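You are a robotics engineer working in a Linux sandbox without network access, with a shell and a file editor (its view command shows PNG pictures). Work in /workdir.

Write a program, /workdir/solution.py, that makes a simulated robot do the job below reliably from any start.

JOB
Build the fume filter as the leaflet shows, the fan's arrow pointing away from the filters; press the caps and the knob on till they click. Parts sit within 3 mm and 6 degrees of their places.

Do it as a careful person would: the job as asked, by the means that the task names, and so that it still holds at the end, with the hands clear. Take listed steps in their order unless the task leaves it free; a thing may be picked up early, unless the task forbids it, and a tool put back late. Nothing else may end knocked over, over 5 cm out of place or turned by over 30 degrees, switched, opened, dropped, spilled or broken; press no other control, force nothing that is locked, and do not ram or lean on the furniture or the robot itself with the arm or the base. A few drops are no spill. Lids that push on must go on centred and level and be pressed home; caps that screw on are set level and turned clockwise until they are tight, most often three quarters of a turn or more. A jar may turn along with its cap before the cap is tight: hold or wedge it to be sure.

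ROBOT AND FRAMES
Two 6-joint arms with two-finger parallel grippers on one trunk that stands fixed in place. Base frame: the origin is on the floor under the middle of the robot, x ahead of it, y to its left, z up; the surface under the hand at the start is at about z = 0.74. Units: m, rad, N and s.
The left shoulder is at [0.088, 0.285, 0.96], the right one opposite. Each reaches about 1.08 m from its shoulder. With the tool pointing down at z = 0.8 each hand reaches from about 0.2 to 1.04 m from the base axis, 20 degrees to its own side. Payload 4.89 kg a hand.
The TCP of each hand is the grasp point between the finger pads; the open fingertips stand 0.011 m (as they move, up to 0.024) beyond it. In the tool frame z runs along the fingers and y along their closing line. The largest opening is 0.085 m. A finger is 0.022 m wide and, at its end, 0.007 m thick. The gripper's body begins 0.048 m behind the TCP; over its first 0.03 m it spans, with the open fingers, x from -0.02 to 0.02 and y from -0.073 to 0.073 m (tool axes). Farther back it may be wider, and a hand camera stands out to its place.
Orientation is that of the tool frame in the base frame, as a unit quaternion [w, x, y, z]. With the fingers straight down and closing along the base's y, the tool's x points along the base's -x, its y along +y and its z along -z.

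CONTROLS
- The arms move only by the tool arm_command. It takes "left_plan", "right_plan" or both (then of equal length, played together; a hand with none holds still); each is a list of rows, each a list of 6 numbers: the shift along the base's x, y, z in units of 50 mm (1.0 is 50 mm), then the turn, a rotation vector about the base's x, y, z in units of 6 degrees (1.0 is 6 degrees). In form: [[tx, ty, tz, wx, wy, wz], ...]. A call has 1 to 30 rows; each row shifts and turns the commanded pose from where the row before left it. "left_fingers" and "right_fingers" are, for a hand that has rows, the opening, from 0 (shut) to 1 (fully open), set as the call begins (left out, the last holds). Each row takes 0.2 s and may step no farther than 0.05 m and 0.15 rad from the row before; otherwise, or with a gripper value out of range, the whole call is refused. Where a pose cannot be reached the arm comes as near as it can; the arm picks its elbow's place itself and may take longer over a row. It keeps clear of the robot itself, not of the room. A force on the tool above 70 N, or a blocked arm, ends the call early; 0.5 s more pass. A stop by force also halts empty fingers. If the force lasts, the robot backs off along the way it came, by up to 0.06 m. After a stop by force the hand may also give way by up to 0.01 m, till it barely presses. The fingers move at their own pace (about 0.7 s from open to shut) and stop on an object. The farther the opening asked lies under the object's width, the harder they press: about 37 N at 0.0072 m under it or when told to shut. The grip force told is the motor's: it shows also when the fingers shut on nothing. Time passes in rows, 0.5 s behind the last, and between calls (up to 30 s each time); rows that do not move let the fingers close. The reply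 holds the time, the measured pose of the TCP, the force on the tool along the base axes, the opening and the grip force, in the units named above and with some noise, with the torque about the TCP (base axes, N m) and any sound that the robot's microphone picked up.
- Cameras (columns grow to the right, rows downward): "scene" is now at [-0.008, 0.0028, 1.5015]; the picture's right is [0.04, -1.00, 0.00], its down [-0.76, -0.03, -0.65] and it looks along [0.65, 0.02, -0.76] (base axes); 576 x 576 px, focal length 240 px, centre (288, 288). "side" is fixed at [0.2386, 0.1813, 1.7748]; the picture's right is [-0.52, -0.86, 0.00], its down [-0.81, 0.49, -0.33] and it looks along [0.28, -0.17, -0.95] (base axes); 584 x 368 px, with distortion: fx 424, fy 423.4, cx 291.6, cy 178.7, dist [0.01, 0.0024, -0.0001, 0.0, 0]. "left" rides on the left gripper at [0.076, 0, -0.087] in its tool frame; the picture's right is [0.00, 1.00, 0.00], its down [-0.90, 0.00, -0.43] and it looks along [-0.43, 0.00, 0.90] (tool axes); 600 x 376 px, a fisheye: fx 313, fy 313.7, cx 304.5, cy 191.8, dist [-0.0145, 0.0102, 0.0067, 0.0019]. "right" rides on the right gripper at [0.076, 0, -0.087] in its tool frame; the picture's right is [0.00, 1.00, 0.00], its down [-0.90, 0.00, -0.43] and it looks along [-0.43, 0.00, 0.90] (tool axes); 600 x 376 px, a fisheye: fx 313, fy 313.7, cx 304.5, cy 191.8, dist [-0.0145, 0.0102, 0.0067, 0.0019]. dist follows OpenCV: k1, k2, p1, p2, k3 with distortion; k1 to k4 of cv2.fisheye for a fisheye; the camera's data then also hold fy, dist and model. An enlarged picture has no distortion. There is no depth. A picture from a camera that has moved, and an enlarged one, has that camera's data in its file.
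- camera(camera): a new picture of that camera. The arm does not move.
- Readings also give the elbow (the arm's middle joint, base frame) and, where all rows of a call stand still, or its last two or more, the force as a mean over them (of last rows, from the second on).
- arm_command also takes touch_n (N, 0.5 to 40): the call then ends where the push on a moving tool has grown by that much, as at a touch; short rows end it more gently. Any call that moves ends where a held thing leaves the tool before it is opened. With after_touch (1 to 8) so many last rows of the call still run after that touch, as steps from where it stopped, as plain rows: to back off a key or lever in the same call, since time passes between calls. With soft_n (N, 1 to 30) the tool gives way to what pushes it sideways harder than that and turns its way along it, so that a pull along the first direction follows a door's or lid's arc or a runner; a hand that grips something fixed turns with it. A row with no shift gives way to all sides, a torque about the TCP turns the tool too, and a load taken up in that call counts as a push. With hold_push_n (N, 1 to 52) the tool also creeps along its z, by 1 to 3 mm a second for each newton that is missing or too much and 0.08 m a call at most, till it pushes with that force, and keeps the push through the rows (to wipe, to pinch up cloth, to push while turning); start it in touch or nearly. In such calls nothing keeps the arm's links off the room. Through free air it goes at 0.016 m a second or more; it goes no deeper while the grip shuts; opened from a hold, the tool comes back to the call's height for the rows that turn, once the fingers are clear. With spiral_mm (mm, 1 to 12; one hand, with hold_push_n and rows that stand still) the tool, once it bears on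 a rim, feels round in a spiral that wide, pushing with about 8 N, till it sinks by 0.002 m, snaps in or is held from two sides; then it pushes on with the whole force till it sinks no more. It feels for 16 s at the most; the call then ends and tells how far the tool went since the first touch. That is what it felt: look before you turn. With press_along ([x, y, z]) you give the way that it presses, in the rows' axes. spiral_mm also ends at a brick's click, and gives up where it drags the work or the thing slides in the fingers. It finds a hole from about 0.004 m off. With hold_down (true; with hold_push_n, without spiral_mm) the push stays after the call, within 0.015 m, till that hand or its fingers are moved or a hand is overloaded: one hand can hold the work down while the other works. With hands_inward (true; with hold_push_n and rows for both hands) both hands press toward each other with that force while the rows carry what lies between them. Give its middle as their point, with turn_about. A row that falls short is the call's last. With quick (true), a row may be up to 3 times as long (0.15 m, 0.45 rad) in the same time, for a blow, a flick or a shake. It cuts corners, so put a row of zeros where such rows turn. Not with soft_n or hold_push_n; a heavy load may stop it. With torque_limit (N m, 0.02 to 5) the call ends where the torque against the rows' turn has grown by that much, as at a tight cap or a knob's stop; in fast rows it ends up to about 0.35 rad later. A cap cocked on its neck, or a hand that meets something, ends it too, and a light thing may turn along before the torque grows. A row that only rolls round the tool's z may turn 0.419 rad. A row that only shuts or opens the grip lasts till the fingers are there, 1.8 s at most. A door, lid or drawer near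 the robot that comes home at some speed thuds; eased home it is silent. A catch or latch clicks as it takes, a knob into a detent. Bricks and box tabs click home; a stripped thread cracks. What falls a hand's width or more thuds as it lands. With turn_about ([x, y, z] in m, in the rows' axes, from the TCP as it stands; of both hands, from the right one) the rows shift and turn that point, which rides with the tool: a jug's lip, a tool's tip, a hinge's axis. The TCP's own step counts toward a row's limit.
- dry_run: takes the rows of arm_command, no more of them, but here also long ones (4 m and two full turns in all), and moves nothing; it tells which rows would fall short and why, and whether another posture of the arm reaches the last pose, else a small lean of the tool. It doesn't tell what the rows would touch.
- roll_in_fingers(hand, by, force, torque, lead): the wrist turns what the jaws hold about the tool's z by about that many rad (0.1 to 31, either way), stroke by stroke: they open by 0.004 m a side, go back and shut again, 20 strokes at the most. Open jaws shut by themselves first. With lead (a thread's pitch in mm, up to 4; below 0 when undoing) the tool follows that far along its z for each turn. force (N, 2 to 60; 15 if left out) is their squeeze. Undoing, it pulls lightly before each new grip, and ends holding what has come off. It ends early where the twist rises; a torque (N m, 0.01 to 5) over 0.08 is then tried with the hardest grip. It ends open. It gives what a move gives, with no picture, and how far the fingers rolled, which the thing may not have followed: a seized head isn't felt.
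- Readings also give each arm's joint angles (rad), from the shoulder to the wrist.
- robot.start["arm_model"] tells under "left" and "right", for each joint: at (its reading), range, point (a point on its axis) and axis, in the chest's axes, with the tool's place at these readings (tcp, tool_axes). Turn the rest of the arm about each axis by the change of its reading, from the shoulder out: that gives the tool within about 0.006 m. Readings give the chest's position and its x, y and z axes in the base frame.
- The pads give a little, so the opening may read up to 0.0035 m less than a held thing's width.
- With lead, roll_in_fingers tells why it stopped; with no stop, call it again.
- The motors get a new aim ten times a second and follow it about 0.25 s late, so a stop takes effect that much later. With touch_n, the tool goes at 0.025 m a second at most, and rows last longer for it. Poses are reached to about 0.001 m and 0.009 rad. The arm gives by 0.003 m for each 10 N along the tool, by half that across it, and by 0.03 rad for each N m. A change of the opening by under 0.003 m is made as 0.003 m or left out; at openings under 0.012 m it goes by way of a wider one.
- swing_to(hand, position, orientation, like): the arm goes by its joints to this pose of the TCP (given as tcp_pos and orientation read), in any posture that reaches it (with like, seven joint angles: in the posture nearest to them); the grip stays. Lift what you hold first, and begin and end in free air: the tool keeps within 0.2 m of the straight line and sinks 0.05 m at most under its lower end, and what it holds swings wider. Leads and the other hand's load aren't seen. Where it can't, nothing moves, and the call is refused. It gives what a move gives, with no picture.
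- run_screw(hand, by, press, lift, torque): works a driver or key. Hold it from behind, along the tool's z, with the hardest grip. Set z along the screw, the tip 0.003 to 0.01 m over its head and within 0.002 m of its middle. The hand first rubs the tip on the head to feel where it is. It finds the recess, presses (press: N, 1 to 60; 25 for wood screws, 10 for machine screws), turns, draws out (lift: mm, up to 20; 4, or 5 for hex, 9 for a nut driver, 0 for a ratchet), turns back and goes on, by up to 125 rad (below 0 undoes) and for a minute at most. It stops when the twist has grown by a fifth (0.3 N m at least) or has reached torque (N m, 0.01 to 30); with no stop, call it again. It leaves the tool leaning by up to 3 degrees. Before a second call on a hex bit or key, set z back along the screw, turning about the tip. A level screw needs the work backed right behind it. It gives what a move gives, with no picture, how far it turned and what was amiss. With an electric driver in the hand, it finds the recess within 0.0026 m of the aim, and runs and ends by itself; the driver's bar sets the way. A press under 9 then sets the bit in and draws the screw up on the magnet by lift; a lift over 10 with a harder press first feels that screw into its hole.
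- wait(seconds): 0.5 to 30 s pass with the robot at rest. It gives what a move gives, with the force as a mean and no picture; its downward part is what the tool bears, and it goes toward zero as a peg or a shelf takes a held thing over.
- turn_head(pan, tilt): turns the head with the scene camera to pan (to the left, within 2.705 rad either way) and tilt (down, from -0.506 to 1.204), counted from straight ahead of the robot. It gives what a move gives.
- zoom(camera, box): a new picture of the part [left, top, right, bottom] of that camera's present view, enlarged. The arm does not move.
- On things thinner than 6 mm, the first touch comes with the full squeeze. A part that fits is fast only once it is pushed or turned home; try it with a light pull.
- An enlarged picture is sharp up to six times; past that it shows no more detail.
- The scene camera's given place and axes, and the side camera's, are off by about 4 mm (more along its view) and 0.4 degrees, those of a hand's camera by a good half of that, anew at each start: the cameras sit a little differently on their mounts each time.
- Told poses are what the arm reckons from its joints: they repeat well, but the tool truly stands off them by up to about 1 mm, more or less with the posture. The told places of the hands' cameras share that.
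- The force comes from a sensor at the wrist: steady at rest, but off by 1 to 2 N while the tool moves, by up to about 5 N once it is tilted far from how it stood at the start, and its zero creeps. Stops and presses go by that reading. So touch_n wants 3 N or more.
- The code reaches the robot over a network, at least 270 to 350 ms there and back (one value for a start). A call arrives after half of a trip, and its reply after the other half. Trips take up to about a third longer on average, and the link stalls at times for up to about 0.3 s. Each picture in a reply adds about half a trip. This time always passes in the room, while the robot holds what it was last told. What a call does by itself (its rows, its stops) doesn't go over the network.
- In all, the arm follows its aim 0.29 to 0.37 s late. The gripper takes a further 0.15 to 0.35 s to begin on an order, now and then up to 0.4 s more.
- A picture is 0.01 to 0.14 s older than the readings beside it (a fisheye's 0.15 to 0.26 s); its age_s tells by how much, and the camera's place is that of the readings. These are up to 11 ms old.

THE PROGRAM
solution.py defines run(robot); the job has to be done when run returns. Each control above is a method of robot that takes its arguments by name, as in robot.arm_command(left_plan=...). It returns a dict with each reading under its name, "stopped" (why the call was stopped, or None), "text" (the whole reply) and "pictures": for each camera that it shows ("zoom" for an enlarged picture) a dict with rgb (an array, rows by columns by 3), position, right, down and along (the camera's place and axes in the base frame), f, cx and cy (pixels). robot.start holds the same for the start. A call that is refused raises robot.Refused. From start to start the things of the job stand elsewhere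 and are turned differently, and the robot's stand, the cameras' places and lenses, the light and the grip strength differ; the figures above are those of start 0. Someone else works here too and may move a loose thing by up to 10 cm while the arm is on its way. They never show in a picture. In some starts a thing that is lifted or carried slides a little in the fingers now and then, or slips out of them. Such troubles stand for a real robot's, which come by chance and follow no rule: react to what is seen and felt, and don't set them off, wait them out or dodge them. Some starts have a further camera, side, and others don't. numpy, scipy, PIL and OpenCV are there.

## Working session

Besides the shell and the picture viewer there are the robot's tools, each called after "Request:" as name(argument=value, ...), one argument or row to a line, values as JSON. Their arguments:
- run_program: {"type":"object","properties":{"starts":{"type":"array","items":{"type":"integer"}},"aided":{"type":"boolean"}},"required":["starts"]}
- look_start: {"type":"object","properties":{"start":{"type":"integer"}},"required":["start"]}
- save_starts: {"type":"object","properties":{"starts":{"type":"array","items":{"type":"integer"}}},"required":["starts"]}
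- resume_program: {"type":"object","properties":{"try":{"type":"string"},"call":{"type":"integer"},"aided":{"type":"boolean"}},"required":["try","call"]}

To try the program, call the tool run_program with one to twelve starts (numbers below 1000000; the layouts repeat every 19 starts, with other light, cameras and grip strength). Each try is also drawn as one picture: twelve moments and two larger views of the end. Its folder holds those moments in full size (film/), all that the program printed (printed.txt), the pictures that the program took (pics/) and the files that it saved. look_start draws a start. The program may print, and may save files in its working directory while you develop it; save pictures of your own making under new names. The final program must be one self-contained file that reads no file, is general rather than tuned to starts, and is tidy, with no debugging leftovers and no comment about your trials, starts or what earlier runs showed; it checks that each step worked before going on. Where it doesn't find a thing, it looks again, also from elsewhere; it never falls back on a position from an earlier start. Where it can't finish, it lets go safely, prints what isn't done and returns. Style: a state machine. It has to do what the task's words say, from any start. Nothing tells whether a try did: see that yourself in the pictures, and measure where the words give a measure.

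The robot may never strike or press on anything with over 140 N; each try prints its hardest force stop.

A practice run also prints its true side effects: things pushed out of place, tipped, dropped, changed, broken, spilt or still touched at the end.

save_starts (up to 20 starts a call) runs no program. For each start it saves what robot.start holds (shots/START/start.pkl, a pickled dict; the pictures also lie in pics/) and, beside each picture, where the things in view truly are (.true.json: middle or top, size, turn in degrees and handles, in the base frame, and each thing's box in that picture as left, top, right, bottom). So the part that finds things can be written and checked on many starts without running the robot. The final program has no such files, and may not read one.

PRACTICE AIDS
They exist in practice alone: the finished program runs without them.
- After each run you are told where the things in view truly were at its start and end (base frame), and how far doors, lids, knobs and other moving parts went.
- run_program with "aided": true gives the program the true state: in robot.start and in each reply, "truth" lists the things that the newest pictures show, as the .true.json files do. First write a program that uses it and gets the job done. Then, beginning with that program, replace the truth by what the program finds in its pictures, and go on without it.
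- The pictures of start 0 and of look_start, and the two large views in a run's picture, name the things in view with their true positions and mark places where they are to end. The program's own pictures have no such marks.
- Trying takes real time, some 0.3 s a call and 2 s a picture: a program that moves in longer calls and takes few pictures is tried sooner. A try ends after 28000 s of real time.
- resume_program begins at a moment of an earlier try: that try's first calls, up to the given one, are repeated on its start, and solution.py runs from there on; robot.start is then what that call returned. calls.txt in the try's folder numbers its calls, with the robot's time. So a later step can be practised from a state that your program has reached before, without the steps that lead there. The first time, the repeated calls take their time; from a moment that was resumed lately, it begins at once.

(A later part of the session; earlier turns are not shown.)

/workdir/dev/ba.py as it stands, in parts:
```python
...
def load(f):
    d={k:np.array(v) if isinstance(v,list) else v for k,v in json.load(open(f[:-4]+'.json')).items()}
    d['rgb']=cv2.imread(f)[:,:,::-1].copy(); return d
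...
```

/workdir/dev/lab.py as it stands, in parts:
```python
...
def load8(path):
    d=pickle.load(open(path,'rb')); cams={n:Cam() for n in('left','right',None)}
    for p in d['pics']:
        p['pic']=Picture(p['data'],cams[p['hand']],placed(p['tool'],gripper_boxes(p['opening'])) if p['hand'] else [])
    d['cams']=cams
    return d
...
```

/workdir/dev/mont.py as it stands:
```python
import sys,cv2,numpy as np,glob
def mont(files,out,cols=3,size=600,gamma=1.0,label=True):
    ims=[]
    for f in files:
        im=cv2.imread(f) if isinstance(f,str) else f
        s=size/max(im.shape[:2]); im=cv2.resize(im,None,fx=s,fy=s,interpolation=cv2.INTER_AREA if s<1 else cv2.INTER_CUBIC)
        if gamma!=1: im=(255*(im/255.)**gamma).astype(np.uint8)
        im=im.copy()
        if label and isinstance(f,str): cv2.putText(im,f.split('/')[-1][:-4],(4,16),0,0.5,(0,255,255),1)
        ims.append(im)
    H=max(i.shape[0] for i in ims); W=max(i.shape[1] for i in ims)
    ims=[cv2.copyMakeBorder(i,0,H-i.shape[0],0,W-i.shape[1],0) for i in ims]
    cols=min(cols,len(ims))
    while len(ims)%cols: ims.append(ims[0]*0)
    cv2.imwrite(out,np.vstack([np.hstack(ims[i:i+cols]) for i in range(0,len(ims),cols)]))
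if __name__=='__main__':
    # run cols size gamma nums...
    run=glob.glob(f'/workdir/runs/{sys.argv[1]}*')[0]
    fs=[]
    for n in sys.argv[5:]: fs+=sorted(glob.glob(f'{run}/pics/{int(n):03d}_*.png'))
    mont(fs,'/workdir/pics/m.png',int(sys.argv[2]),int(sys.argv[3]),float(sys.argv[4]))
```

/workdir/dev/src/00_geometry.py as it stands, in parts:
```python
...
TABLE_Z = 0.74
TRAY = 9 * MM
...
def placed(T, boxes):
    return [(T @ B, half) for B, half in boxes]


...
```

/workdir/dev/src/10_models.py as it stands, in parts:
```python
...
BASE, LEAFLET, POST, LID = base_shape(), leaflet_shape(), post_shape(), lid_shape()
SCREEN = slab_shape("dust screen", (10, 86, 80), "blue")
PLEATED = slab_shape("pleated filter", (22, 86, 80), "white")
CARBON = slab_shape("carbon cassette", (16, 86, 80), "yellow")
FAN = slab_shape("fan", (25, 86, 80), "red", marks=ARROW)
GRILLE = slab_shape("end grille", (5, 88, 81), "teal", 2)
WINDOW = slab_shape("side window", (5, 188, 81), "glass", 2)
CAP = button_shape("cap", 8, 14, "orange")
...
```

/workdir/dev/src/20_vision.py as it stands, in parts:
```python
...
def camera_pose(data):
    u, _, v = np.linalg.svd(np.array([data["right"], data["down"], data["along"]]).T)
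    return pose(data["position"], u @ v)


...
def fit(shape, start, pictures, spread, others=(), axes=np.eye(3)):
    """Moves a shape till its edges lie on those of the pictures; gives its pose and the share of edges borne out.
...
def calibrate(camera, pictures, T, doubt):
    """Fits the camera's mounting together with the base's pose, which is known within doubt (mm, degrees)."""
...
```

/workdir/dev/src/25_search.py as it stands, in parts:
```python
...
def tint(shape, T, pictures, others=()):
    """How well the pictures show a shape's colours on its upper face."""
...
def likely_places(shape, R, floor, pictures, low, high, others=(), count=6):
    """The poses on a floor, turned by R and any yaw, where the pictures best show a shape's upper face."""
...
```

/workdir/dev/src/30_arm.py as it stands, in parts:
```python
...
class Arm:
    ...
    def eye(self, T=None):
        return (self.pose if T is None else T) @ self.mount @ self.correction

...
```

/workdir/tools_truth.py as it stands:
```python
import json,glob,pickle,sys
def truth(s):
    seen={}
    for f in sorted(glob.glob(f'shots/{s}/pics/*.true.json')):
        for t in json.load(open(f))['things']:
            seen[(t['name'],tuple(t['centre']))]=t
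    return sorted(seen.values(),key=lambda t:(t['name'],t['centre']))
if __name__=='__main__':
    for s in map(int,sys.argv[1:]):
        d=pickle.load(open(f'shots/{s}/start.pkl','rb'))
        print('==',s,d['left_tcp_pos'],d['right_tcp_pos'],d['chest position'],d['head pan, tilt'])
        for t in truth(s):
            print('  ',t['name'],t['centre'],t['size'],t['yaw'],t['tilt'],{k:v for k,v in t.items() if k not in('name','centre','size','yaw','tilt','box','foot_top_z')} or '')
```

Request:
run_program(
  starts=[19,21,22,24,26,27,29,30,31,35,36,37],
  aided=true,
)

```text
start 19: the program ran to its end; ended at 79 s after 38 calls; force stops 0; side effects: none; picture: runs/010_start19/film.png
truly, at the start (base frame, m): filter base middle [0.601, 0.023, 0.794], turned -87.0 degrees; slotted post middle [0.577, -0.182, 0.79], turned -98.0 degrees; slotted post middle [0.577, -0.242, 0.79], turned -91.0 degrees; slotted post middle [0.578, -0.302, 0.79], turned -84.0 degrees; slotted post middle [0.579, -0.362, 0.79], turned -77.0 degrees; side window middle [0.636, -0.271, 0.789], turned 1.0 degrees; end grille middle [0.51, 0.232, 0.789], turned -91.0 degrees; side window middle [0.686, -0.271, 0.789], turned 1.0 degrees; end grille middle [0.646, 0.425, 0.789], turned -91.0 degrees; dust screen middle [0.51, 0.292, 0.789], turned -91.0 degrees; pleated filter middle [0.765, 0.355, 0.751], turned 23.0 degrees; carbon cassette middle [0.512, 0.431, 0.789], turned -91.0 degrees; carbon cassette middle [0.645, 0.26, 0.789], turned -91.0 degrees; filter fan middle [0.511, 0.361, 0.789], turned 89.0 degrees; filter lid middle [0.468, -0.273, 0.763], turned -89.0 degrees; rod cap middle [0.58, 0.328, 0.756], turned 14.0 degrees
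truly, at the end (base frame, m): filter base middle [0.601, 0.023, 0.794], turned -87.0 degrees; slotted post middle [0.577, -0.182, 0.79], turned -98.0 degrees; slotted post middle [0.577, -0.242, 0.79], turned -91.0 degrees; slotted post middle [0.578, -0.302, 0.79], turned -84.0 degrees; slotted post middle [0.579, -0.362, 0.79], turned -77.0 degrees; side window middle [0.636, -0.271, 0.789], turned 1.0 degrees; end grille middle [0.51, 0.232, 0.789], turned -91.0 degrees; side window middle [0.686, -0.271, 0.789], turned 1.0 degrees; end grille middle [0.646, 0.425, 0.789], turned -91.0 degrees; dust screen middle [0.51, 0.292, 0.789], turned -91.0 degrees; pleated filter middle [0.765, 0.355, 0.751], turned 23.0 degrees; carbon cassette middle [0.512, 0.431, 0.789], turned -91.0 degrees; carbon cassette middle [0.645, 0.26, 0.789], turned -91.0 degrees; filter fan middle [0.511, 0.361, 0.789], turned 89.0 degrees; filter lid middle [0.468, -0.273, 0.763], turned -89.0 degrees; rod cap middle [0.58, 0.328, 0.756], turned 14.0 degrees

start 21: the program ran to its end; ended at 76 s after 38 calls; force stops 0; side effects: none; picture: runs/010_start21/film.png
truly, at the start (base frame, m): filter base middle [0.747, -0.013, 0.794], turned -88.0 degrees; slotted post middle [0.751, -0.225, 0.79], turned -103.0 degrees; slotted post middle [0.747, -0.284, 0.79], turned -96.0 degrees; slotted post middle [0.743, -0.344, 0.79], turned -89.0 degrees; slotted post middle [0.739, -0.404, 0.79], turned -82.0 degrees; side window middle [0.803, -0.318, 0.789], turned -4.0 degrees; end grille middle [0.66, 0.175, 0.789], turned -90.0 degrees; side window middle [0.853, -0.322, 0.789], turned -4.0 degrees; end grille middle [0.795, 0.37, 0.789], turned -90.0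 degrees; dust screen middle [0.66, 0.235, 0.789], turned -90.0 degrees; pleated filter middle [0.776, 0.326, 0.789], turned 111.0 degrees; carbon cassette middle [0.66, 0.375, 0.789], turned -90.0 degrees; carbon cassette middle [0.795, 0.205, 0.789], turned -90.0 degrees; filter fan middle [0.66, 0.305, 0.789], turned 90.0 degrees; filter lid middle [0.636, -0.307, 0.763], turned -94.0 degrees; rod cap middle [0.57, 0.38, 0.756], turned -90.0 degrees
truly, at the end (base frame, m): filter base middle [0.747, -0.013, 0.794], turned -88.0 degrees; slotted post middle [0.751, -0.225, 0.79], turned -103.0 degrees; slotted post middle [0.747, -0.284, 0.79], turned -96.0 degrees; slotted post middle [0.743, -0.344, 0.79], turned -89.0 degrees; slotted post middle [0.739, -0.404, 0.79], turned -82.0 degrees; side window middle [0.803, -0.318, 0.789], turned -4.0 degrees; end grille middle [0.66, 0.175, 0.789], turned -90.0 degrees; side window middle [0.853, -0.322, 0.789], turned -4.0 degrees; end grille middle [0.795, 0.37, 0.789], turned -90.0 degrees; dust screen middle [0.66, 0.235, 0.789], turned -90.0 degrees; pleated filter middle [0.776, 0.326, 0.789], turned 111.0 degrees; carbon cassette middle [0.66, 0.375, 0.789], turned -90.0 degrees; carbon cassette middle [0.795, 0.205, 0.789], turned -90.0 degrees; filter fan middle [0.66, 0.305, 0.789], turned 90.0 degrees; filter lid middle [0.636, -0.307, 0.763], turned -94.0 degrees; rod cap middle [0.57, 0.38, 0.756], turned -90.0 degrees

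start 22: the program ran to its end; ended at 83 s after 38 calls; force stops 0; side effects: none; picture: runs/010_start22/film.png
truly, at the start (base frame, m): filter base middle [0.806, 0.039, 0.794], turned -82.0 degrees; slotted post middle [0.786, -0.168, 0.79], turned -95.0 degrees; slotted post middle [0.79, -0.228, 0.79], turned -88.0 degrees; slotted post middle [0.794, -0.288, 0.79], turned -81.0 degrees; slotted post middle [0.798, -0.348, 0.79], turned -74.0 degrees; side window middle [0.85, -0.254, 0.789], turned 4.0 degrees; end grille middle [0.71, 0.225, 0.789], turned -90.0 degrees; side window middle [0.9, -0.251, 0.789], turned 4.0 degrees; end grille middle [0.845, 0.42, 0.789], turned -90.0 degrees; dust screen middle [0.71, 0.285, 0.789], turned -90.0 degrees; pleated filter middle [0.845, 0.34, 0.789], turned -90.0 degrees; carbon cassette middle [0.71, 0.425, 0.789], turned -90.0 degrees; carbon cassette middle [0.845, 0.255, 0.789], turned -90.0 degrees; filter fan middle [0.71, 0.355, 0.789], turned 90.0 degrees; filter lid middle [0.682, -0.265, 0.763], turned -86.0 degrees; rod cap middle [0.767, 0.316, 0.756], turned -25.0 degrees
truly, at the end (base frame, m): filter base middle [0.806, 0.039, 0.794], turned -82.0 degrees; slotted post middle [0.786, -0.168, 0.79], turned -95.0 degrees; slotted post middle [0.79, -0.228, 0.79], turned -88.0 degrees; slotted post middle [0.794, -0.288, 0.79], turned -81.0 degrees; slotted post middle [0.798, -0.348, 0.79], turned -74.0 degrees; side window middle [0.85, -0.254, 0.789], turned 4.0 degrees; end grille middle [0.71, 0.225, 0.789], turned -90.0 degrees; side window middle [0.9, -0.251, 0.789], turned 4.0 degrees; end grille middle [0.845, 0.42, 0.789], turned -90.0 degrees; dust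 screen middle [0.71, 0.285, 0.789], turned -90.0 degrees; pleated filter middle [0.845, 0.34, 0.789], turned -90.0 degrees; carbon cassette middle [0.71, 0.425, 0.789], turned -90.0 degrees; carbon cassette middle [0.845, 0.255, 0.789], turned -90.0 degrees; filter fan middle [0.71, 0.355, 0.789], turned 90.0 degrees; filter lid middle [0.682, -0.265, 0.763], turned -86.0 degrees; rod cap middle [0.767, 0.316, 0.756], turned -25.0 degrees

start 24: the program ran to its end; ended at 81 s after 38 calls; force stops 0; side effects: none; picture: runs/010_start24/film.png
truly, at the start (base frame, m): filter base middle [0.753, -0.003, 0.794], turned -171.0 degrees; slotted post middle [0.747, -0.228, 0.79], turned -98.0 degrees; slotted post middle [0.747, -0.288, 0.79], turned -91.0 degrees; slotted post middle [0.748, -0.348, 0.79], turned -84.0 degrees; slotted post middle [0.748, -0.408, 0.79], turned -77.0 degrees; side window middle [0.805, -0.317, 0.789], turned 1.0 degrees; end grille middle [0.66, 0.175, 0.789], turned -90.0 degrees; side window middle [0.855, -0.317, 0.789], turned 1.0 degrees; end grille middle [0.795, 0.37, 0.789], turned -90.0 degrees; dust screen middle [0.66, 0.235, 0.789], turned -90.0 degrees; pleated filter middle [0.874, 0.305, 0.788], turned 71.0 degrees; carbon cassette middle [0.66, 0.375, 0.789], turned -90.0 degrees; carbon cassette middle [0.795, 0.205, 0.789], turned -90.0 degrees; filter fan middle [0.66, 0.305, 0.789], turned 90.0 degrees; filter lid middle [0.638, -0.375, 0.763], turned -90.0 degrees; rod cap middle [0.728, 0.378, 0.756], turned 51.0 degrees
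truly, at the end (base frame, m): filter base middle [0.753, -0.003, 0.794], turned -171.0 degrees; slotted post middle [0.747, -0.228, 0.79], turned -98.0 degrees; slotted post middle [0.747, -0.288, 0.79], turned -91.0 degrees; slotted post middle [0.748, -0.348, 0.79], turned -84.0 degrees; slotted post middle [0.748, -0.408, 0.79], turned -77.0 degrees; side window middle [0.805, -0.317, 0.789], turned 1.0 degrees; end grille middle [0.66, 0.175, 0.789], turned -90.0 degrees; side window middle [0.855, -0.317, 0.789], turned 1.0 degrees; end grille middle [0.795, 0.37, 0.789], turned -90.0 degrees; dust screen middle [0.66, 0.235, 0.789], turned -90.0 degrees; pleated filter middle [0.874, 0.305, 0.788], turned 71.0 degrees; carbon cassette middle [0.66, 0.375, 0.789], turned -90.0 degrees; carbon cassette middle [0.795, 0.205, 0.789], turned -90.0 degrees; filter fan middle [0.66, 0.305, 0.789], turned 90.0 degrees; filter lid middle [0.638, -0.375, 0.763], turned -90.0 degrees; rod cap middle [0.728, 0.378, 0.756], turned 51.0 degrees

start 26: the program ran to its end; ended at 83 s after 38 calls; force stops 0; side effects: none; picture: runs/010_start26/film.png
truly, at the start (base frame, m): filter base middle [0.812, -0.023, 0.794], turned -88.0 degrees; slotted post middle [0.809, -0.225, 0.79], turned -104.0 degrees; slotted post middle [0.804, -0.285, 0.79], turned -97.0 degrees; slotted post middle [0.8, -0.345, 0.79], turned -90.0 degrees; slotted post middle [0.795, -0.404, 0.79], turned -83.0 degrees; side window middle [0.86, -0.319, 0.789], turned -5.0 degrees; end grille middle [0.703, 0.181, 0.789], turned -93.0 degrees; side window middle [0.91, -0.324, 0.789], turned -5.0 degrees; end grille middle [0.847, 0.369, 0.789], turned -93.0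 degrees; dust screen middle [0.706, 0.24, 0.789], turned -93.0 degrees; pleated filter middle [0.97, 0.349, 0.751], turned 85.0 degrees; carbon cassette middle [0.713, 0.38, 0.789], turned -93.0 degrees; carbon cassette middle [0.839, 0.204, 0.789], turned -93.0 degrees; filter fan middle [0.709, 0.31, 0.789], turned 87.0 degrees; filter lid middle [0.692, -0.306, 0.763], turned -95.0 degrees; rod cap middle [0.712, 0.346, 0.756], turned 102.0 degrees
truly, at the end (base frame, m): filter base middle [0.812, -0.023, 0.794], turned -88.0 degrees; slotted post middle [0.809, -0.225, 0.79], turned -104.0 degrees; slotted post middle [0.804, -0.285, 0.79], turned -97.0 degrees; slotted post middle [0.8, -0.345, 0.79], turned -90.0 degrees; slotted post middle [0.795, -0.404, 0.79], turned -83.0 degrees; side window middle [0.86, -0.319, 0.789], turned -5.0 degrees; end grille middle [0.703, 0.181, 0.789], turned -93.0 degrees; side window middle [0.91, -0.324, 0.789], turned -5.0 degrees; end grille middle [0.847, 0.369, 0.789], turned -93.0 degrees; dust screen middle [0.706, 0.24, 0.789], turned -93.0 degrees; pleated filter middle [0.97, 0.349, 0.751], turned 85.0 degrees; carbon cassette middle [0.713, 0.38, 0.789], turned -93.0 degrees; carbon cassette middle [0.839, 0.204, 0.789], turned -93.0 degrees; filter fan middle [0.709, 0.31, 0.789], turned 87.0 degrees; filter lid middle [0.692, -0.306, 0.763], turned -95.0 degrees; rod cap middle [0.712, 0.346, 0.756], turned 102.0 degrees

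start 27: the program ran to its end; ended at 81 s after 38 calls; force stops 0; side effects: none; picture: runs/010_start27/film.png
truly, at the start (base frame, m): filter base middle [0.683, 0.015, 0.794], turned -94.0 degrees; slotted post middle [0.693, -0.187, 0.79], turned -102.0 degrees; slotted post middle [0.689, -0.246, 0.79], turned -95.0 degrees; slotted post middle [0.686, -0.306, 0.79], turned -88.0 degrees; slotted post middle [0.682, -0.366, 0.79], turned -81.0 degrees; side window middle [0.745, -0.28, 0.789], turned -3.0 degrees; end grille middle [0.618, 0.237, 0.789], turned -86.0 degrees; side window middle [0.795, -0.283, 0.789], turned -3.0 degrees; end grille middle [0.74, 0.44, 0.789], turned -86.0 degrees; dust screen middle [0.614, 0.296, 0.789], turned -86.0 degrees; pleated filter middle [0.807, 0.342, 0.789], turned -41.0 degrees; carbon cassette middle [0.605, 0.436, 0.789], turned -86.0 degrees; carbon cassette middle [0.75, 0.275, 0.789], turned -86.0 degrees; filter fan middle [0.521, 0.363, 0.789], turned -37.0 degrees; filter lid middle [0.556, -0.353, 0.763], turned 73.0 degrees; rod cap middle [0.697, 0.398, 0.756], turned 147.0 degrees
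truly, at the end (base frame, m): filter base middle [0.683, 0.015, 0.794], turned -94.0 degrees; slotted post middle [0.693, -0.187, 0.79], turned -102.0 degrees; slotted post middle [0.689, -0.246, 0.79], turned -95.0 degrees; slotted post middle [0.686, -0.306, 0.79], turned -88.0 degrees; slotted post middle [0.682, -0.366, 0.79], turned -81.0 degrees; side window middle [0.745, -0.28, 0.789], turned -3.0 degrees; end grille middle [0.618, 0.237, 0.789], turned -86.0 degrees; side window middle [0.795, -0.283, 0.789], turned -3.0 degrees; end grille middle [0.74, 0.44, 0.789], turned -86.0 degrees; dust screen middle [0.614, 0.296, 0.789], turned -86.0 degrees; pleated filter middle [0.807, 0.342, 0.789], turned -41.0 degrees; carbon cassette middle [0.605, 0.436, 0.789], turned -86.0 degrees; carbon cassette middle [0.75, 0.275, 0.789], turned -86.0 degrees; filter fan middle [0.521, 0.363, 0.789], turned -37.0 degrees; filter lid middle [0.556, -0.353, 0.763], turned 73.0 degrees; rod cap middle [0.697, 0.398, 0.756], turned 147.0 degrees

start 29: the program ran to its end; ended at 82 s after 38 calls; force stops 0; side effects: none; picture: runs/010_start29/film.png
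truly, at the start (base frame, m): filter base middle [0.683, 0.046, 0.794], turned -89.0 degrees; slotted post middle [0.691, -0.188, 0.79], turned -98.0 degrees; slotted post middle [0.692, -0.248, 0.79], turned -91.0 degrees; slotted post middle [0.693, -0.308, 0.79], turned -84.0 degrees; slotted post middle [0.695, -0.368, 0.79], turned -77.0 degrees; side window middle [0.751, -0.277, 0.789], turned 1.0 degrees; end grille middle [0.61, 0.225, 0.789], turned -90.0 degrees; side window middle [0.801, -0.275, 0.789], turned 1.0 degrees; end grille middle [0.745, 0.42, 0.789], turned -90.0 degrees; dust screen middle [0.61, 0.285, 0.789], turned -90.0 degrees; pleated filter middle [0.835, 0.368, 0.786], turned -109.0 degrees; carbon cassette middle [0.61, 0.425, 0.789], turned -90.0 degrees; carbon cassette middle [0.745, 0.255, 0.789], turned -90.0 degrees; filter fan middle [0.61, 0.355, 0.789], turned 90.0 degrees; filter lid middle [0.583, -0.28, 0.763], turned -89.0 degrees; rod cap middle [0.54, 0.367, 0.756], turned -171.0 degrees
truly, at the end (base frame, m): filter base middle [0.683, 0.046, 0.794], turned -89.0 degrees; slotted post middle [0.691, -0.188, 0.79], turned -98.0 degrees; slotted post middle [0.692, -0.248, 0.79], turned -91.0 degrees; slotted post middle [0.693, -0.308, 0.79], turned -84.0 degrees; slotted post middle [0.695, -0.368, 0.79], turned -77.0 degrees; side window middle [0.751, -0.277, 0.789], turned 1.0 degrees; end grille middle [0.61, 0.225, 0.789], turned -90.0 degrees; side window middle [0.801, -0.275, 0.789], turned 1.0 degrees; end grille middle [0.745, 0.42, 0.789], turned -90.0 degrees; dust screen middle [0.61, 0.285, 0.789], turned -90.0 degrees; pleated filter middle [0.835, 0.368, 0.786], turned -109.0 degrees; carbon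 cassette middle [0.61, 0.425, 0.789], turned -90.0 degrees; carbon cassette middle [0.745, 0.255, 0.789], turned -90.0 degrees; filter fan middle [0.61, 0.355, 0.789], turned 90.0 degrees; filter lid middle [0.583, -0.28, 0.763], turned -89.0 degrees; rod cap middle [0.54, 0.367, 0.756], turned -171.0 degrees

start 30: the program ran to its end; ended at 78 s after 38 calls; force stops 0; side effects: none; picture: runs/010_start30/film.png
truly, at the start (base frame, m): filter base middle [0.629, 0.027, 0.794], turned 85.0 degrees; slotted post middle [0.648, -0.181, 0.79], turned -100.0 degrees; slotted post middle [0.647, -0.241, 0.79], turned -93.0 degrees; slotted post middle [0.645, -0.301, 0.79], turned -86.0 degrees; slotted post middle [0.644, -0.361, 0.79], turned -79.0 degrees; side window middle [0.704, -0.273, 0.789], turned -1.0 degrees; end grille middle [0.56, 0.225, 0.789], turned -90.0 degrees; side window middle [0.754, -0.274, 0.789], turned -1.0 degrees; end grille middle [0.695, 0.42, 0.789], turned -90.0 degrees; dust screen middle [0.56, 0.285, 0.789], turned -90.0 degrees; pleated filter middle [0.759, 0.356, 0.789], turned -116.0 degrees; carbon cassette middle [0.56, 0.425, 0.789], turned -90.0 degrees; carbon cassette middle [0.695, 0.255, 0.789], turned -90.0 degrees; filter fan middle [0.56, 0.355, 0.789], turned 90.0 degrees; filter lid middle [0.536, -0.268, 0.763], turned -91.0 degrees; rod cap middle [0.483, 0.363, 0.756], turned 165.0 degrees
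truly, at the end (base frame, m): filter base middle [0.629, 0.027, 0.794], turned 85.0 degrees; slotted post middle [0.648, -0.181, 0.79], turned -100.0 degrees; slotted post middle [0.647, -0.241, 0.79], turned -93.0 degrees; slotted post middle [0.645, -0.301, 0.79], turned -86.0 degrees; slotted post middle [0.644, -0.361, 0.79], turned -79.0 degrees; side window middle [0.704, -0.273, 0.789], turned -1.0 degrees; end grille middle [0.56, 0.225, 0.789], turned -90.0 degrees; side window middle [0.754, -0.274, 0.789], turned -1.0 degrees; end grille middle [0.695, 0.42, 0.789], turned -90.0 degrees; dust screen middle [0.56, 0.285, 0.789], turned -90.0 degrees; pleated filter middle [0.759, 0.356, 0.789], turned -116.0 degrees; carbon cassette middle [0.56, 0.425, 0.789], turned -90.0 degrees; carbon cassette middle [0.695, 0.255, 0.789], turned -90.0 degrees; filter fan middle [0.56, 0.355, 0.789], turned 90.0 degrees; filter lid middle [0.536, -0.268, 0.763], turned -91.0 degrees; rod cap middle [0.483, 0.363, 0.756], turned 165.0 degrees

start 31: the program ran to its end; ended at 80 s after 38 calls; force stops 0; side effects: none; picture: runs/010_start31/film.png
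truly, at the start (base frame, m): filter base middle [0.627, 0.047, 0.794], turned -90.0 degrees; slotted post middle [0.627, -0.165, 0.79], turned -99.0 degrees; slotted post middle [0.627, -0.225, 0.79], turned -92.0 degrees; slotted post middle [0.627, -0.285, 0.79], turned -85.0 degrees; slotted post middle [0.627, -0.345, 0.79], turned -78.0 degrees; side window middle [0.685, -0.255, 0.789], turned 0.0 degrees; end grille middle [0.56, 0.225, 0.789], turned -90.0 degrees; side window middle [0.735, -0.255, 0.789], turned 0.0 degrees; end grille middle [0.695, 0.42, 0.789], turned -90.0 degrees; dust screen middle [0.56, 0.285, 0.789], turned -90.0 degrees; pleated filter middle [0.455, 0.358, 0.789], turned -2.0 degrees; carbon cassette middle [0.56, 0.425, 0.789], turned -90.0 degrees; carbon cassette middle [0.695, 0.255, 0.789], turned -90.0 degrees; filter fan middle [0.56, 0.355, 0.789], turned 90.0 degrees; filter lid middle [0.508, -0.371, 0.763], turned 105.0 degrees; rod cap middle [0.466, 0.458, 0.756], turned 141.0 degrees
truly, at the end (base frame, m): filter base middle [0.627, 0.047, 0.794], turned -90.0 degrees; slotted post middle [0.627, -0.165, 0.79], turned -99.0 degrees; slotted post middle [0.627, -0.225, 0.79], turned -92.0 degrees; slotted post middle [0.627, -0.285, 0.79], turned -85.0 degrees; slotted post middle [0.627, -0.345, 0.79], turned -78.0 degrees; side window middle [0.685, -0.255, 0.789], turned 0.0 degrees; end grille middle [0.56, 0.225, 0.789], turned -90.0 degrees; side window middle [0.735, -0.255, 0.789], turned 0.0 degrees; end grille middle [0.695, 0.42, 0.789], turned -90.0 degrees; dust screen middle [0.56, 0.285, 0.789], turned -90.0 degrees; pleated filter middle [0.455, 0.358, 0.789], turned -2.0 degrees; carbon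 cassette middle [0.56, 0.425, 0.789], turned -90.0 degrees; carbon cassette middle [0.695, 0.255, 0.789], turned -90.0 degrees; filter fan middle [0.56, 0.355, 0.789], turned 90.0 degrees; filter lid middle [0.508, -0.371, 0.763], turned 105.0 degrees; rod cap middle [0.466, 0.458, 0.756], turned 141.0 degrees

start 35: the program ran to its end; ended at 81 s after 38 calls; force stops 0; side effects: none; picture: runs/010_start35/film.png
truly, at the start (base frame, m): filter base middle [0.7, 0.014, 0.794], turned 7.0 degrees; slotted post middle [0.687, -0.173, 0.79], turned -92.0 degrees; slotted post middle [0.694, -0.233, 0.79], turned -85.0 degrees; slotted post middle [0.701, -0.292, 0.79], turned -78.0 degrees; slotted post middle [0.708, -0.352, 0.79], turned -71.0 degrees; side window middle [0.755, -0.256, 0.789], turned 7.0 degrees; end grille middle [0.61, 0.225, 0.789], turned -90.0 degrees; side window middle [0.805, -0.25, 0.789], turned 7.0 degrees; end grille middle [0.745, 0.42, 0.789], turned -90.0 degrees; dust screen middle [0.61, 0.285, 0.789], turned -90.0 degrees; pleated filter middle [0.826, 0.36, 0.788], turned 60.0 degrees; carbon cassette middle [0.61, 0.425, 0.789], turned -90.0 degrees; carbon cassette middle [0.745, 0.255, 0.789], turned -90.0 degrees; filter fan middle [0.61, 0.355, 0.789], turned 90.0 degrees; filter lid middle [0.588, -0.275, 0.763], turned -83.0 degrees; rod cap middle [0.531, 0.346, 0.756], turned -134.0 degrees
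truly, at the end (base frame, m): filter base middle [0.7, 0.014, 0.794], turned 7.0 degrees; slotted post middle [0.687, -0.173, 0.79], turned -92.0 degrees; slotted post middle [0.694, -0.233, 0.79], turned -85.0 degrees; slotted post middle [0.701, -0.292, 0.79], turned -78.0 degrees; slotted post middle [0.708, -0.352, 0.79], turned -71.0 degrees; side window middle [0.755, -0.256, 0.789], turned 7.0 degrees; end grille middle [0.61, 0.225, 0.789], turned -90.0 degrees; side window middle [0.805, -0.25, 0.789], turned 7.0 degrees; end grille middle [0.745, 0.42, 0.789], turned -90.0 degrees; dust screen middle [0.61, 0.285, 0.789], turned -90.0 degrees; pleated filter middle [0.826, 0.36, 0.788], turned 60.0 degrees; carbon cassette middle [0.61, 0.425, 0.789], turned -90.0 degrees; carbon cassette middle [0.745, 0.255, 0.789], turned -90.0 degrees; filter fan middle [0.61, 0.355, 0.789], turned 90.0 degrees; filter lid middle [0.588, -0.275, 0.763], turned -83.0 degrees; rod cap middle [0.531, 0.346, 0.756], turned -134.0 degrees

start 36: the program ran to its end; ended at 78 s after 38 calls; force stops 0; side effects: none; picture: runs/010_start36/film.png
truly, at the start (base frame, m): filter base middle [0.729, 0.047, 0.794], turned -21.0 degrees; slotted post middle [0.745, -0.161, 0.79], turned -100.0 degrees; slotted post middle [0.744, -0.221, 0.79], turned -93.0 degrees; slotted post middle [0.742, -0.281, 0.79], turned -86.0 degrees; slotted post middle [0.741, -0.341, 0.79], turned -79.0 degrees; side window middle [0.801, -0.252, 0.789], turned -1.0 degrees; end grille middle [0.66, 0.225, 0.789], turned -90.0 degrees; side window middle [0.851, -0.254, 0.789], turned -1.0 degrees; end grille middle [0.795, 0.42, 0.789], turned -90.0 degrees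; dust screen middle [0.66, 0.285, 0.789], turned -90.0 degrees; pleated filter middle [0.922, 0.447, 0.751], turned -54.0 degrees; carbon cassette middle [0.66, 0.425, 0.789], turned -90.0 degrees; carbon cassette middle [0.795, 0.255, 0.789], turned -90.0 degrees; filter fan middle [0.66, 0.355, 0.789], turned 90.0 degrees; filter lid middle [0.619, -0.321, 0.763], turned -108.0 degrees; rod cap middle [0.57, 0.43, 0.756], turned -90.0 degrees
truly, at the end (base frame, m): filter base middle [0.729, 0.047, 0.794], turned -21.0 degrees; slotted post middle [0.745, -0.161, 0.79], turned -100.0 degrees; slotted post middle [0.744, -0.221, 0.79], turned -93.0 degrees; slotted post middle [0.742, -0.281, 0.79], turned -86.0 degrees; slotted post middle [0.741, -0.341, 0.79], turned -79.0 degrees; side window middle [0.801, -0.252, 0.789], turned -1.0 degrees; end grille middle [0.66, 0.225, 0.789], turned -90.0 degrees; side window middle [0.851, -0.254, 0.789], turned -1.0 degrees; end grille middle [0.795, 0.42, 0.789], turned -90.0 degrees; dust screen middle [0.66, 0.285, 0.789], turned -90.0 degrees; pleated filter middle [0.922, 0.447, 0.751], turned -54.0 degrees; carbon cassette middle [0.66, 0.425, 0.789], turned -90.0 degrees; carbon cassette middle [0.795, 0.255, 0.789], turned -90.0 degrees; filter fan middle [0.66, 0.355, 0.789], turned 90.0 degrees; filter lid middle [0.619, -0.321, 0.763], turned -108.0 degrees; rod cap middle [0.57, 0.43, 0.756], turned -90.0 degrees

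start 37: the program ran to its end; ended at 79 s after 38 calls; force stops 0; side effects: pressed on wallx- with the arm or base; picture: runs/010_start37/film.png
truly, at the start (base frame, m): filter base middle [0.791, 0.098, 0.794], turned -88.0 degrees; slotted post middle [0.81, -0.13, 0.79], turned -106.0 degrees; slotted post middle [0.803, -0.19, 0.79], turned -99.0 degrees; slotted post middle [0.795, -0.249, 0.79], turned -92.0 degrees; slotted post middle [0.788, -0.309, 0.79], turned -85.0 degrees; side window middle [0.857, -0.226, 0.789], turned -7.0 degrees; end grille middle [0.71, 0.275, 0.789], turned -90.0 degrees; side window middle [0.906, -0.232, 0.789], turned -7.0 degrees; end grille middle [0.845, 0.47, 0.789], turned -90.0 degrees; dust screen middle [0.71, 0.335, 0.789], turned -90.0 degrees; pleated filter middle [0.812, 0.418, 0.789], turned -62.0 degrees; carbon cassette middle [0.71, 0.475, 0.789], turned -90.0 degrees; carbon cassette middle [0.845, 0.305, 0.789], turned -90.0 degrees; filter fan middle [0.71, 0.405, 0.789], turned 90.0 degrees; filter lid middle [0.667, -0.265, 0.763], turned -112.0 degrees; rod cap middle [0.612, 0.505, 0.756], turned 12.0 degrees
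truly, at the end (base frame, m): filter base middle [0.791, 0.098, 0.794], turned -88.0 degrees; slotted post middle [0.81, -0.13, 0.79], turned -106.0 degrees; slotted post middle [0.803, -0.19, 0.79], turned -99.0 degrees; slotted post middle [0.795, -0.249, 0.79], turned -92.0 degrees; slotted post middle [0.788, -0.309, 0.79], turned -85.0 degrees; side window middle [0.857, -0.226, 0.789], turned -7.0 degrees; end grille middle [0.71, 0.275, 0.789], turned -90.0 degrees; side window middle [0.906, -0.232, 0.789], turned -7.0 degrees; end grille middle [0.845, 0.47, 0.789], turned -90.0 degrees; dust screen middle [0.71, 0.335, 0.789], turned -90.0 degrees; pleated filter middle [0.812, 0.418, 0.789], turned -62.0 degrees; carbon cassette middle [0.71, 0.475, 0.789], turned -90.0 degrees; carbon cassette middle [0.845, 0.305, 0.789], turned -90.0 degrees; filter fan middle [0.71, 0.405, 0.789], turned 90.0 degrees; filter lid middle [0.667, -0.265, 0.763], turned -112.0 degrees; rod cap middle [0.612, 0.505, 0.756], turned 12.0 degrees
```

```bash
cd /workdir; cut -c1-150 runs/010_start37/calls.txt | head -40; ls runs/010_start37/film; cat > /tmp/a.py <<'E'
import sys; sys.path.insert(0,'dev')
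from mont import mont
import glob
mont(['shots/18/pics/000_scene.png']+sorted(glob.glob('runs/010_start37/film/*'))[1:12:2][:5],'pics/m.png',3,520)
E
python3 /tmp/a.py
```

```text
1 2.0 s arm_command
2 6.4 s arm_command
3 7.8 s turn_head
4 8.1 s zoom
5 15.1 s arm_command
6 15.4 s zoom
7 19.7 s arm_command
8 20.0 s zoom
9 22.4 s arm_command
10 22.7 s zoom
11 24.8 s arm_command
12 25.1 s zoom
13 29.3 s arm_command
14 29.6 s zoom
15 32.5 s arm_command
16 32.8 s zoom
17 37.3 s arm_command
18 37.6 s zoom
19 40.0 s arm_command
20 40.3 s zoom
21 43.2 s arm_command
22 47.5 s arm_command
23 47.8 s zoom
24 52.0 s arm_command
25 52.3 s zoom
26 54.8 s arm_command
27 55.1 s zoom
28 57.1 s arm_command
29 57.4 s zoom
30 61.7 s arm_command
31 62.0 s zoom
32 68.4 s arm_command
33 68.7 s zoom
34 71.2 s arm_command
35 71.5 s zoom
36 76.0 s arm_command
37 76.3 s zoom
38 78.5 s arm_command
00_0s.png
01_6s.png
02_15s.png
03_22s.png
04_29s.png
05_37s.png
06_43s.png
07_52s.png
08_57s.png
09_68s.png
10_76s.png
11_79s.png
```

View /workdir/pics/m.png

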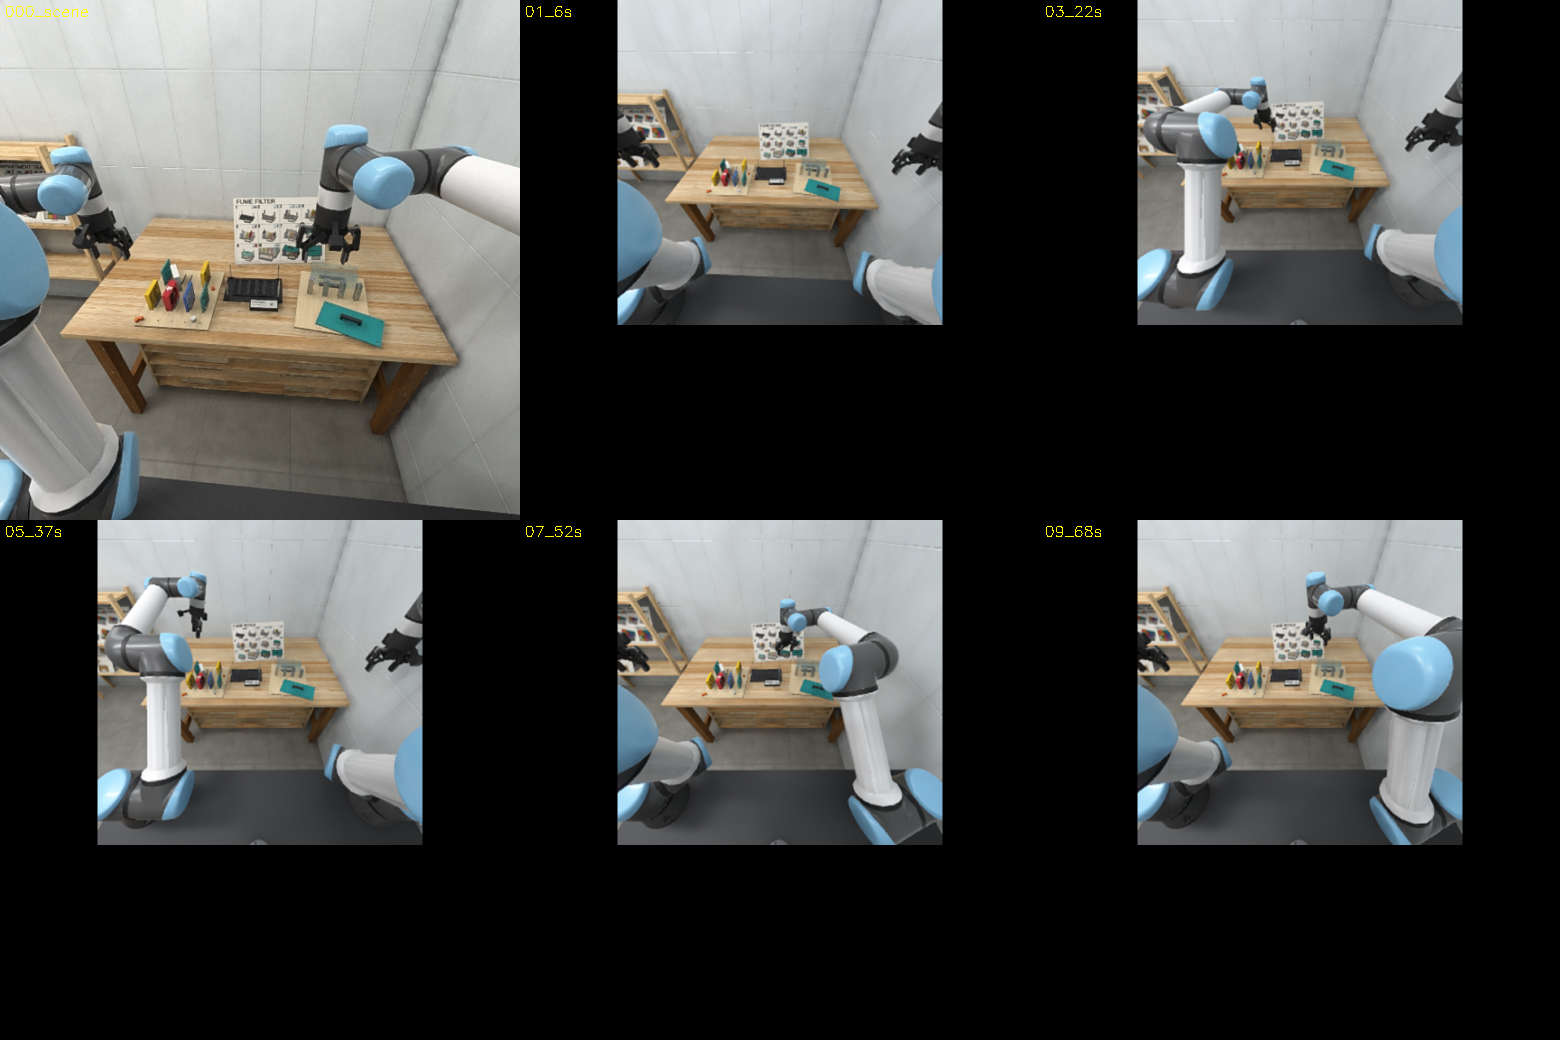

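```bash
cd /workdir/dev; cat > /tmp/a.py <<'E'
from lab import *
st=pickle.load(open('/workdir/shots/18/start.pkl','rb')); p=st['pictures']['scene']; C=camera_pose(p)
def hit(px,z):
    r=C[:3,:3]@np.r_[(np.array(px)*576/520-[p['cx'],p['cy']])/p['f'],1]; return C[:3,3]+r*(z-C[2,3])/r[2]
for n,px,z in(('FR',(457,357),.74),('FL',(61,329),.74),('BR',(386,227),.74),('BL',(154,219),.74),('wall foot',(405,495),0),('wall foot',(389,430),0)): print(n,hit(px,z).round(3).tolist())
E
./py /tmp/a.py
cat > survey_test.py <<'E'
from lab import *
import time
sys.path.insert(0,'/workdir'); os.chdir('/workdir')
from tools_truth import truth
NAMES={'slotted post':POST,'dust screen':SCREEN,'pleated filter':PLEATED,'carbon cassette':CARBON,'filter fan':FAN,'end grille':GRILLE,'side window':WINDOW,'filter lid':LID,'rod cap':CAP}
STARTS=[19,21,22,24,26,27,29,30,31,35,36,37]
def prep(s):
    d=load8(f'/workdir/runs/010_start{s}/data.pkl'); sc=[d['pics'][0]['pic']]; B=d['B']
    d['Lq'],L=likely_places(LEAFLET,np.eye(3),TABLE_Z,sc,B[:2,3]+[.08,-.18],B[:2,3]+[.3,.18])[0]
    for h in('left','right'): B,n=calibrate(d['cams'][h],[p['pic'] for p in d['pics'] if p['hand']==h and p['tag']=='roll'],B,(20,20,.01,.01,.01,5))
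    d['B'],d['L']=B,L; d['P']=[p['pic'] for p in d['pics'] if p['tag']=='survey']
    d['true']={}
    for t in truth(s%19):
        if t['name'] in NAMES: d['true'].setdefault(NAMES[t['name']],[]).append(t)
    return d
E
cat > /tmp/b.py <<'E'
from survey_test import *
ims=[]
for s in STARTS:
    d=prep(s); B=d['B']; O=placed(d['L'],LEAFLET.boxes); P=d['P']; c=[]
    for fl in (0,TRAY): c+=likely_places(WINDOW,np.eye(3),TABLE_Z+fl,P,B[:2,3]-[.3,.55],B[:2,3]+[.3,.55],O)
    c.sort(key=lambda x:-x[0]); o=[]; kept=[]
    for a,T in c[:7]:
        if any(np.linalg.norm(T[:3,3]-k)<.015 for k in kept): continue
        kept.append(T[:3,3]); T,sup=fit(WINDOW,T,P,(2,6,3,1,1,2)); e=min(np.linalg.norm(T[:3,3]-t['centre']) for t in d['true'][WINDOW])*1e3
        o.append(f'{a:.2f}/{sup:.2f}/{tint(WINDOW,T,P):.2f}[{e:.0f}]')
    print(s,round(d['Lq'],2),(d['L'][:2,3]-B[:2,3]).round(2),*o)
    if s in(21,26,29,36): ims+=[p.rgb[...,::-1].astype(np.uint8) for p in P[3:]]
mont(ims,'/workdir/pics/m.png',6,330)
E
./py /tmp/b.py
```

```text
FR [0.558, -0.593, 0.74]
FL [0.569, 0.764, 0.74]
BR [1.398, -0.61, 0.74]
BL [1.39, 0.75, 0.74]
wall foot [0.368, -0.597, 0.0]
wall foot [0.625, -0.605, 0.0]
19 0.7 [0.18 0.  ] 0.50/0.57/0.62[1] 0.43/0.51/0.70[1] 0.37/0.37/0.05[59] 0.36/0.46/0.11[234] 0.35/0.35/0.43[53]
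21 0.76 [ 0.2  -0.04] 0.49/0.59/0.77[1] 0.36/0.44/0.61[42] 0.34/0.36/0.56[51] 0.29/0.56/0.37[1]
22 0.74 [0.16 0.11] 0.45/0.58/0.75[1] 0.33/0.41/0.56[42] 0.32/0.40/0.56[48] 0.31/0.57/0.39[1]
24 0.71 [0.21 0.01] 0.52/0.59/0.82[1] 0.41/0.45/0.16[242] 0.38/0.41/0.15[242] 0.38/0.36/0.16[233] 0.38/0.39/0.64[48] 0.37/0.22/0.13[132] 0.36/0.40/0.59[43]
26 0.74 [0.15 0.01] 0.50/0.57/0.71[2] 0.37/0.42/0.59[41] 0.34/0.33/0.56[47] 0.31/0.23/0.08[194] 0.31/0.33/0.62[258]
27 0.77 [ 0.19 -0.  ] 0.48/0.57/0.76[1] 0.33/0.40/0.57[42] 0.32/0.36/0.55[49] 0.32/0.23/0.60[35] 0.30/0.22/0.64[24]
29 0.81 [ 0.19 -0.04] 0.47/0.60/0.73[1] 0.34/0.40/0.59[43] 0.33/0.40/0.20[237] 0.33/0.41/0.59[45] 0.32/0.43/0.23[237] 0.31/0.20/0.22[126]
30 0.79 [ 0.23 -0.08] 0.42/0.58/0.89[1] 0.34/0.54/0.20[240] 0.30/0.53/0.21[243] 0.30/0.44/0.21[240] 0.30/0.23/0.04[136] 0.30/0.42/0.75[43]
31 0.68 [0.18 0.02] 0.49/0.57/0.74[1] 0.43/0.48/0.47[1] 0.36/0.39/0.56[50] 0.33/0.40/0.56[44] 0.31/0.36/0.33[46]
35 0.69 [ 0.22 -0.06] 0.43/0.54/0.76[0] 0.31/0.36/0.63[41] 0.29/0.34/0.52[54] 0.28/0.50/0.37[1]
36 0.76 [ 0.22 -0.1 ] 0.44/0.55/0.86[2] 0.30/0.35/0.66[49] 0.30/0.34/0.62[50] 0.28/0.26/0.57[48] 0.24/0.55/0.23[1]
37 0.72 [ 0.19 -0.1 ] 0.45/0.55/0.76[1] 0.35/0.38/0.00[191] 0.35/0.33/0.02[152] 0.34/0.29/0.00[177] 0.33/0.38/0.60[47] 0.33/0.57/0.40[1]
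```

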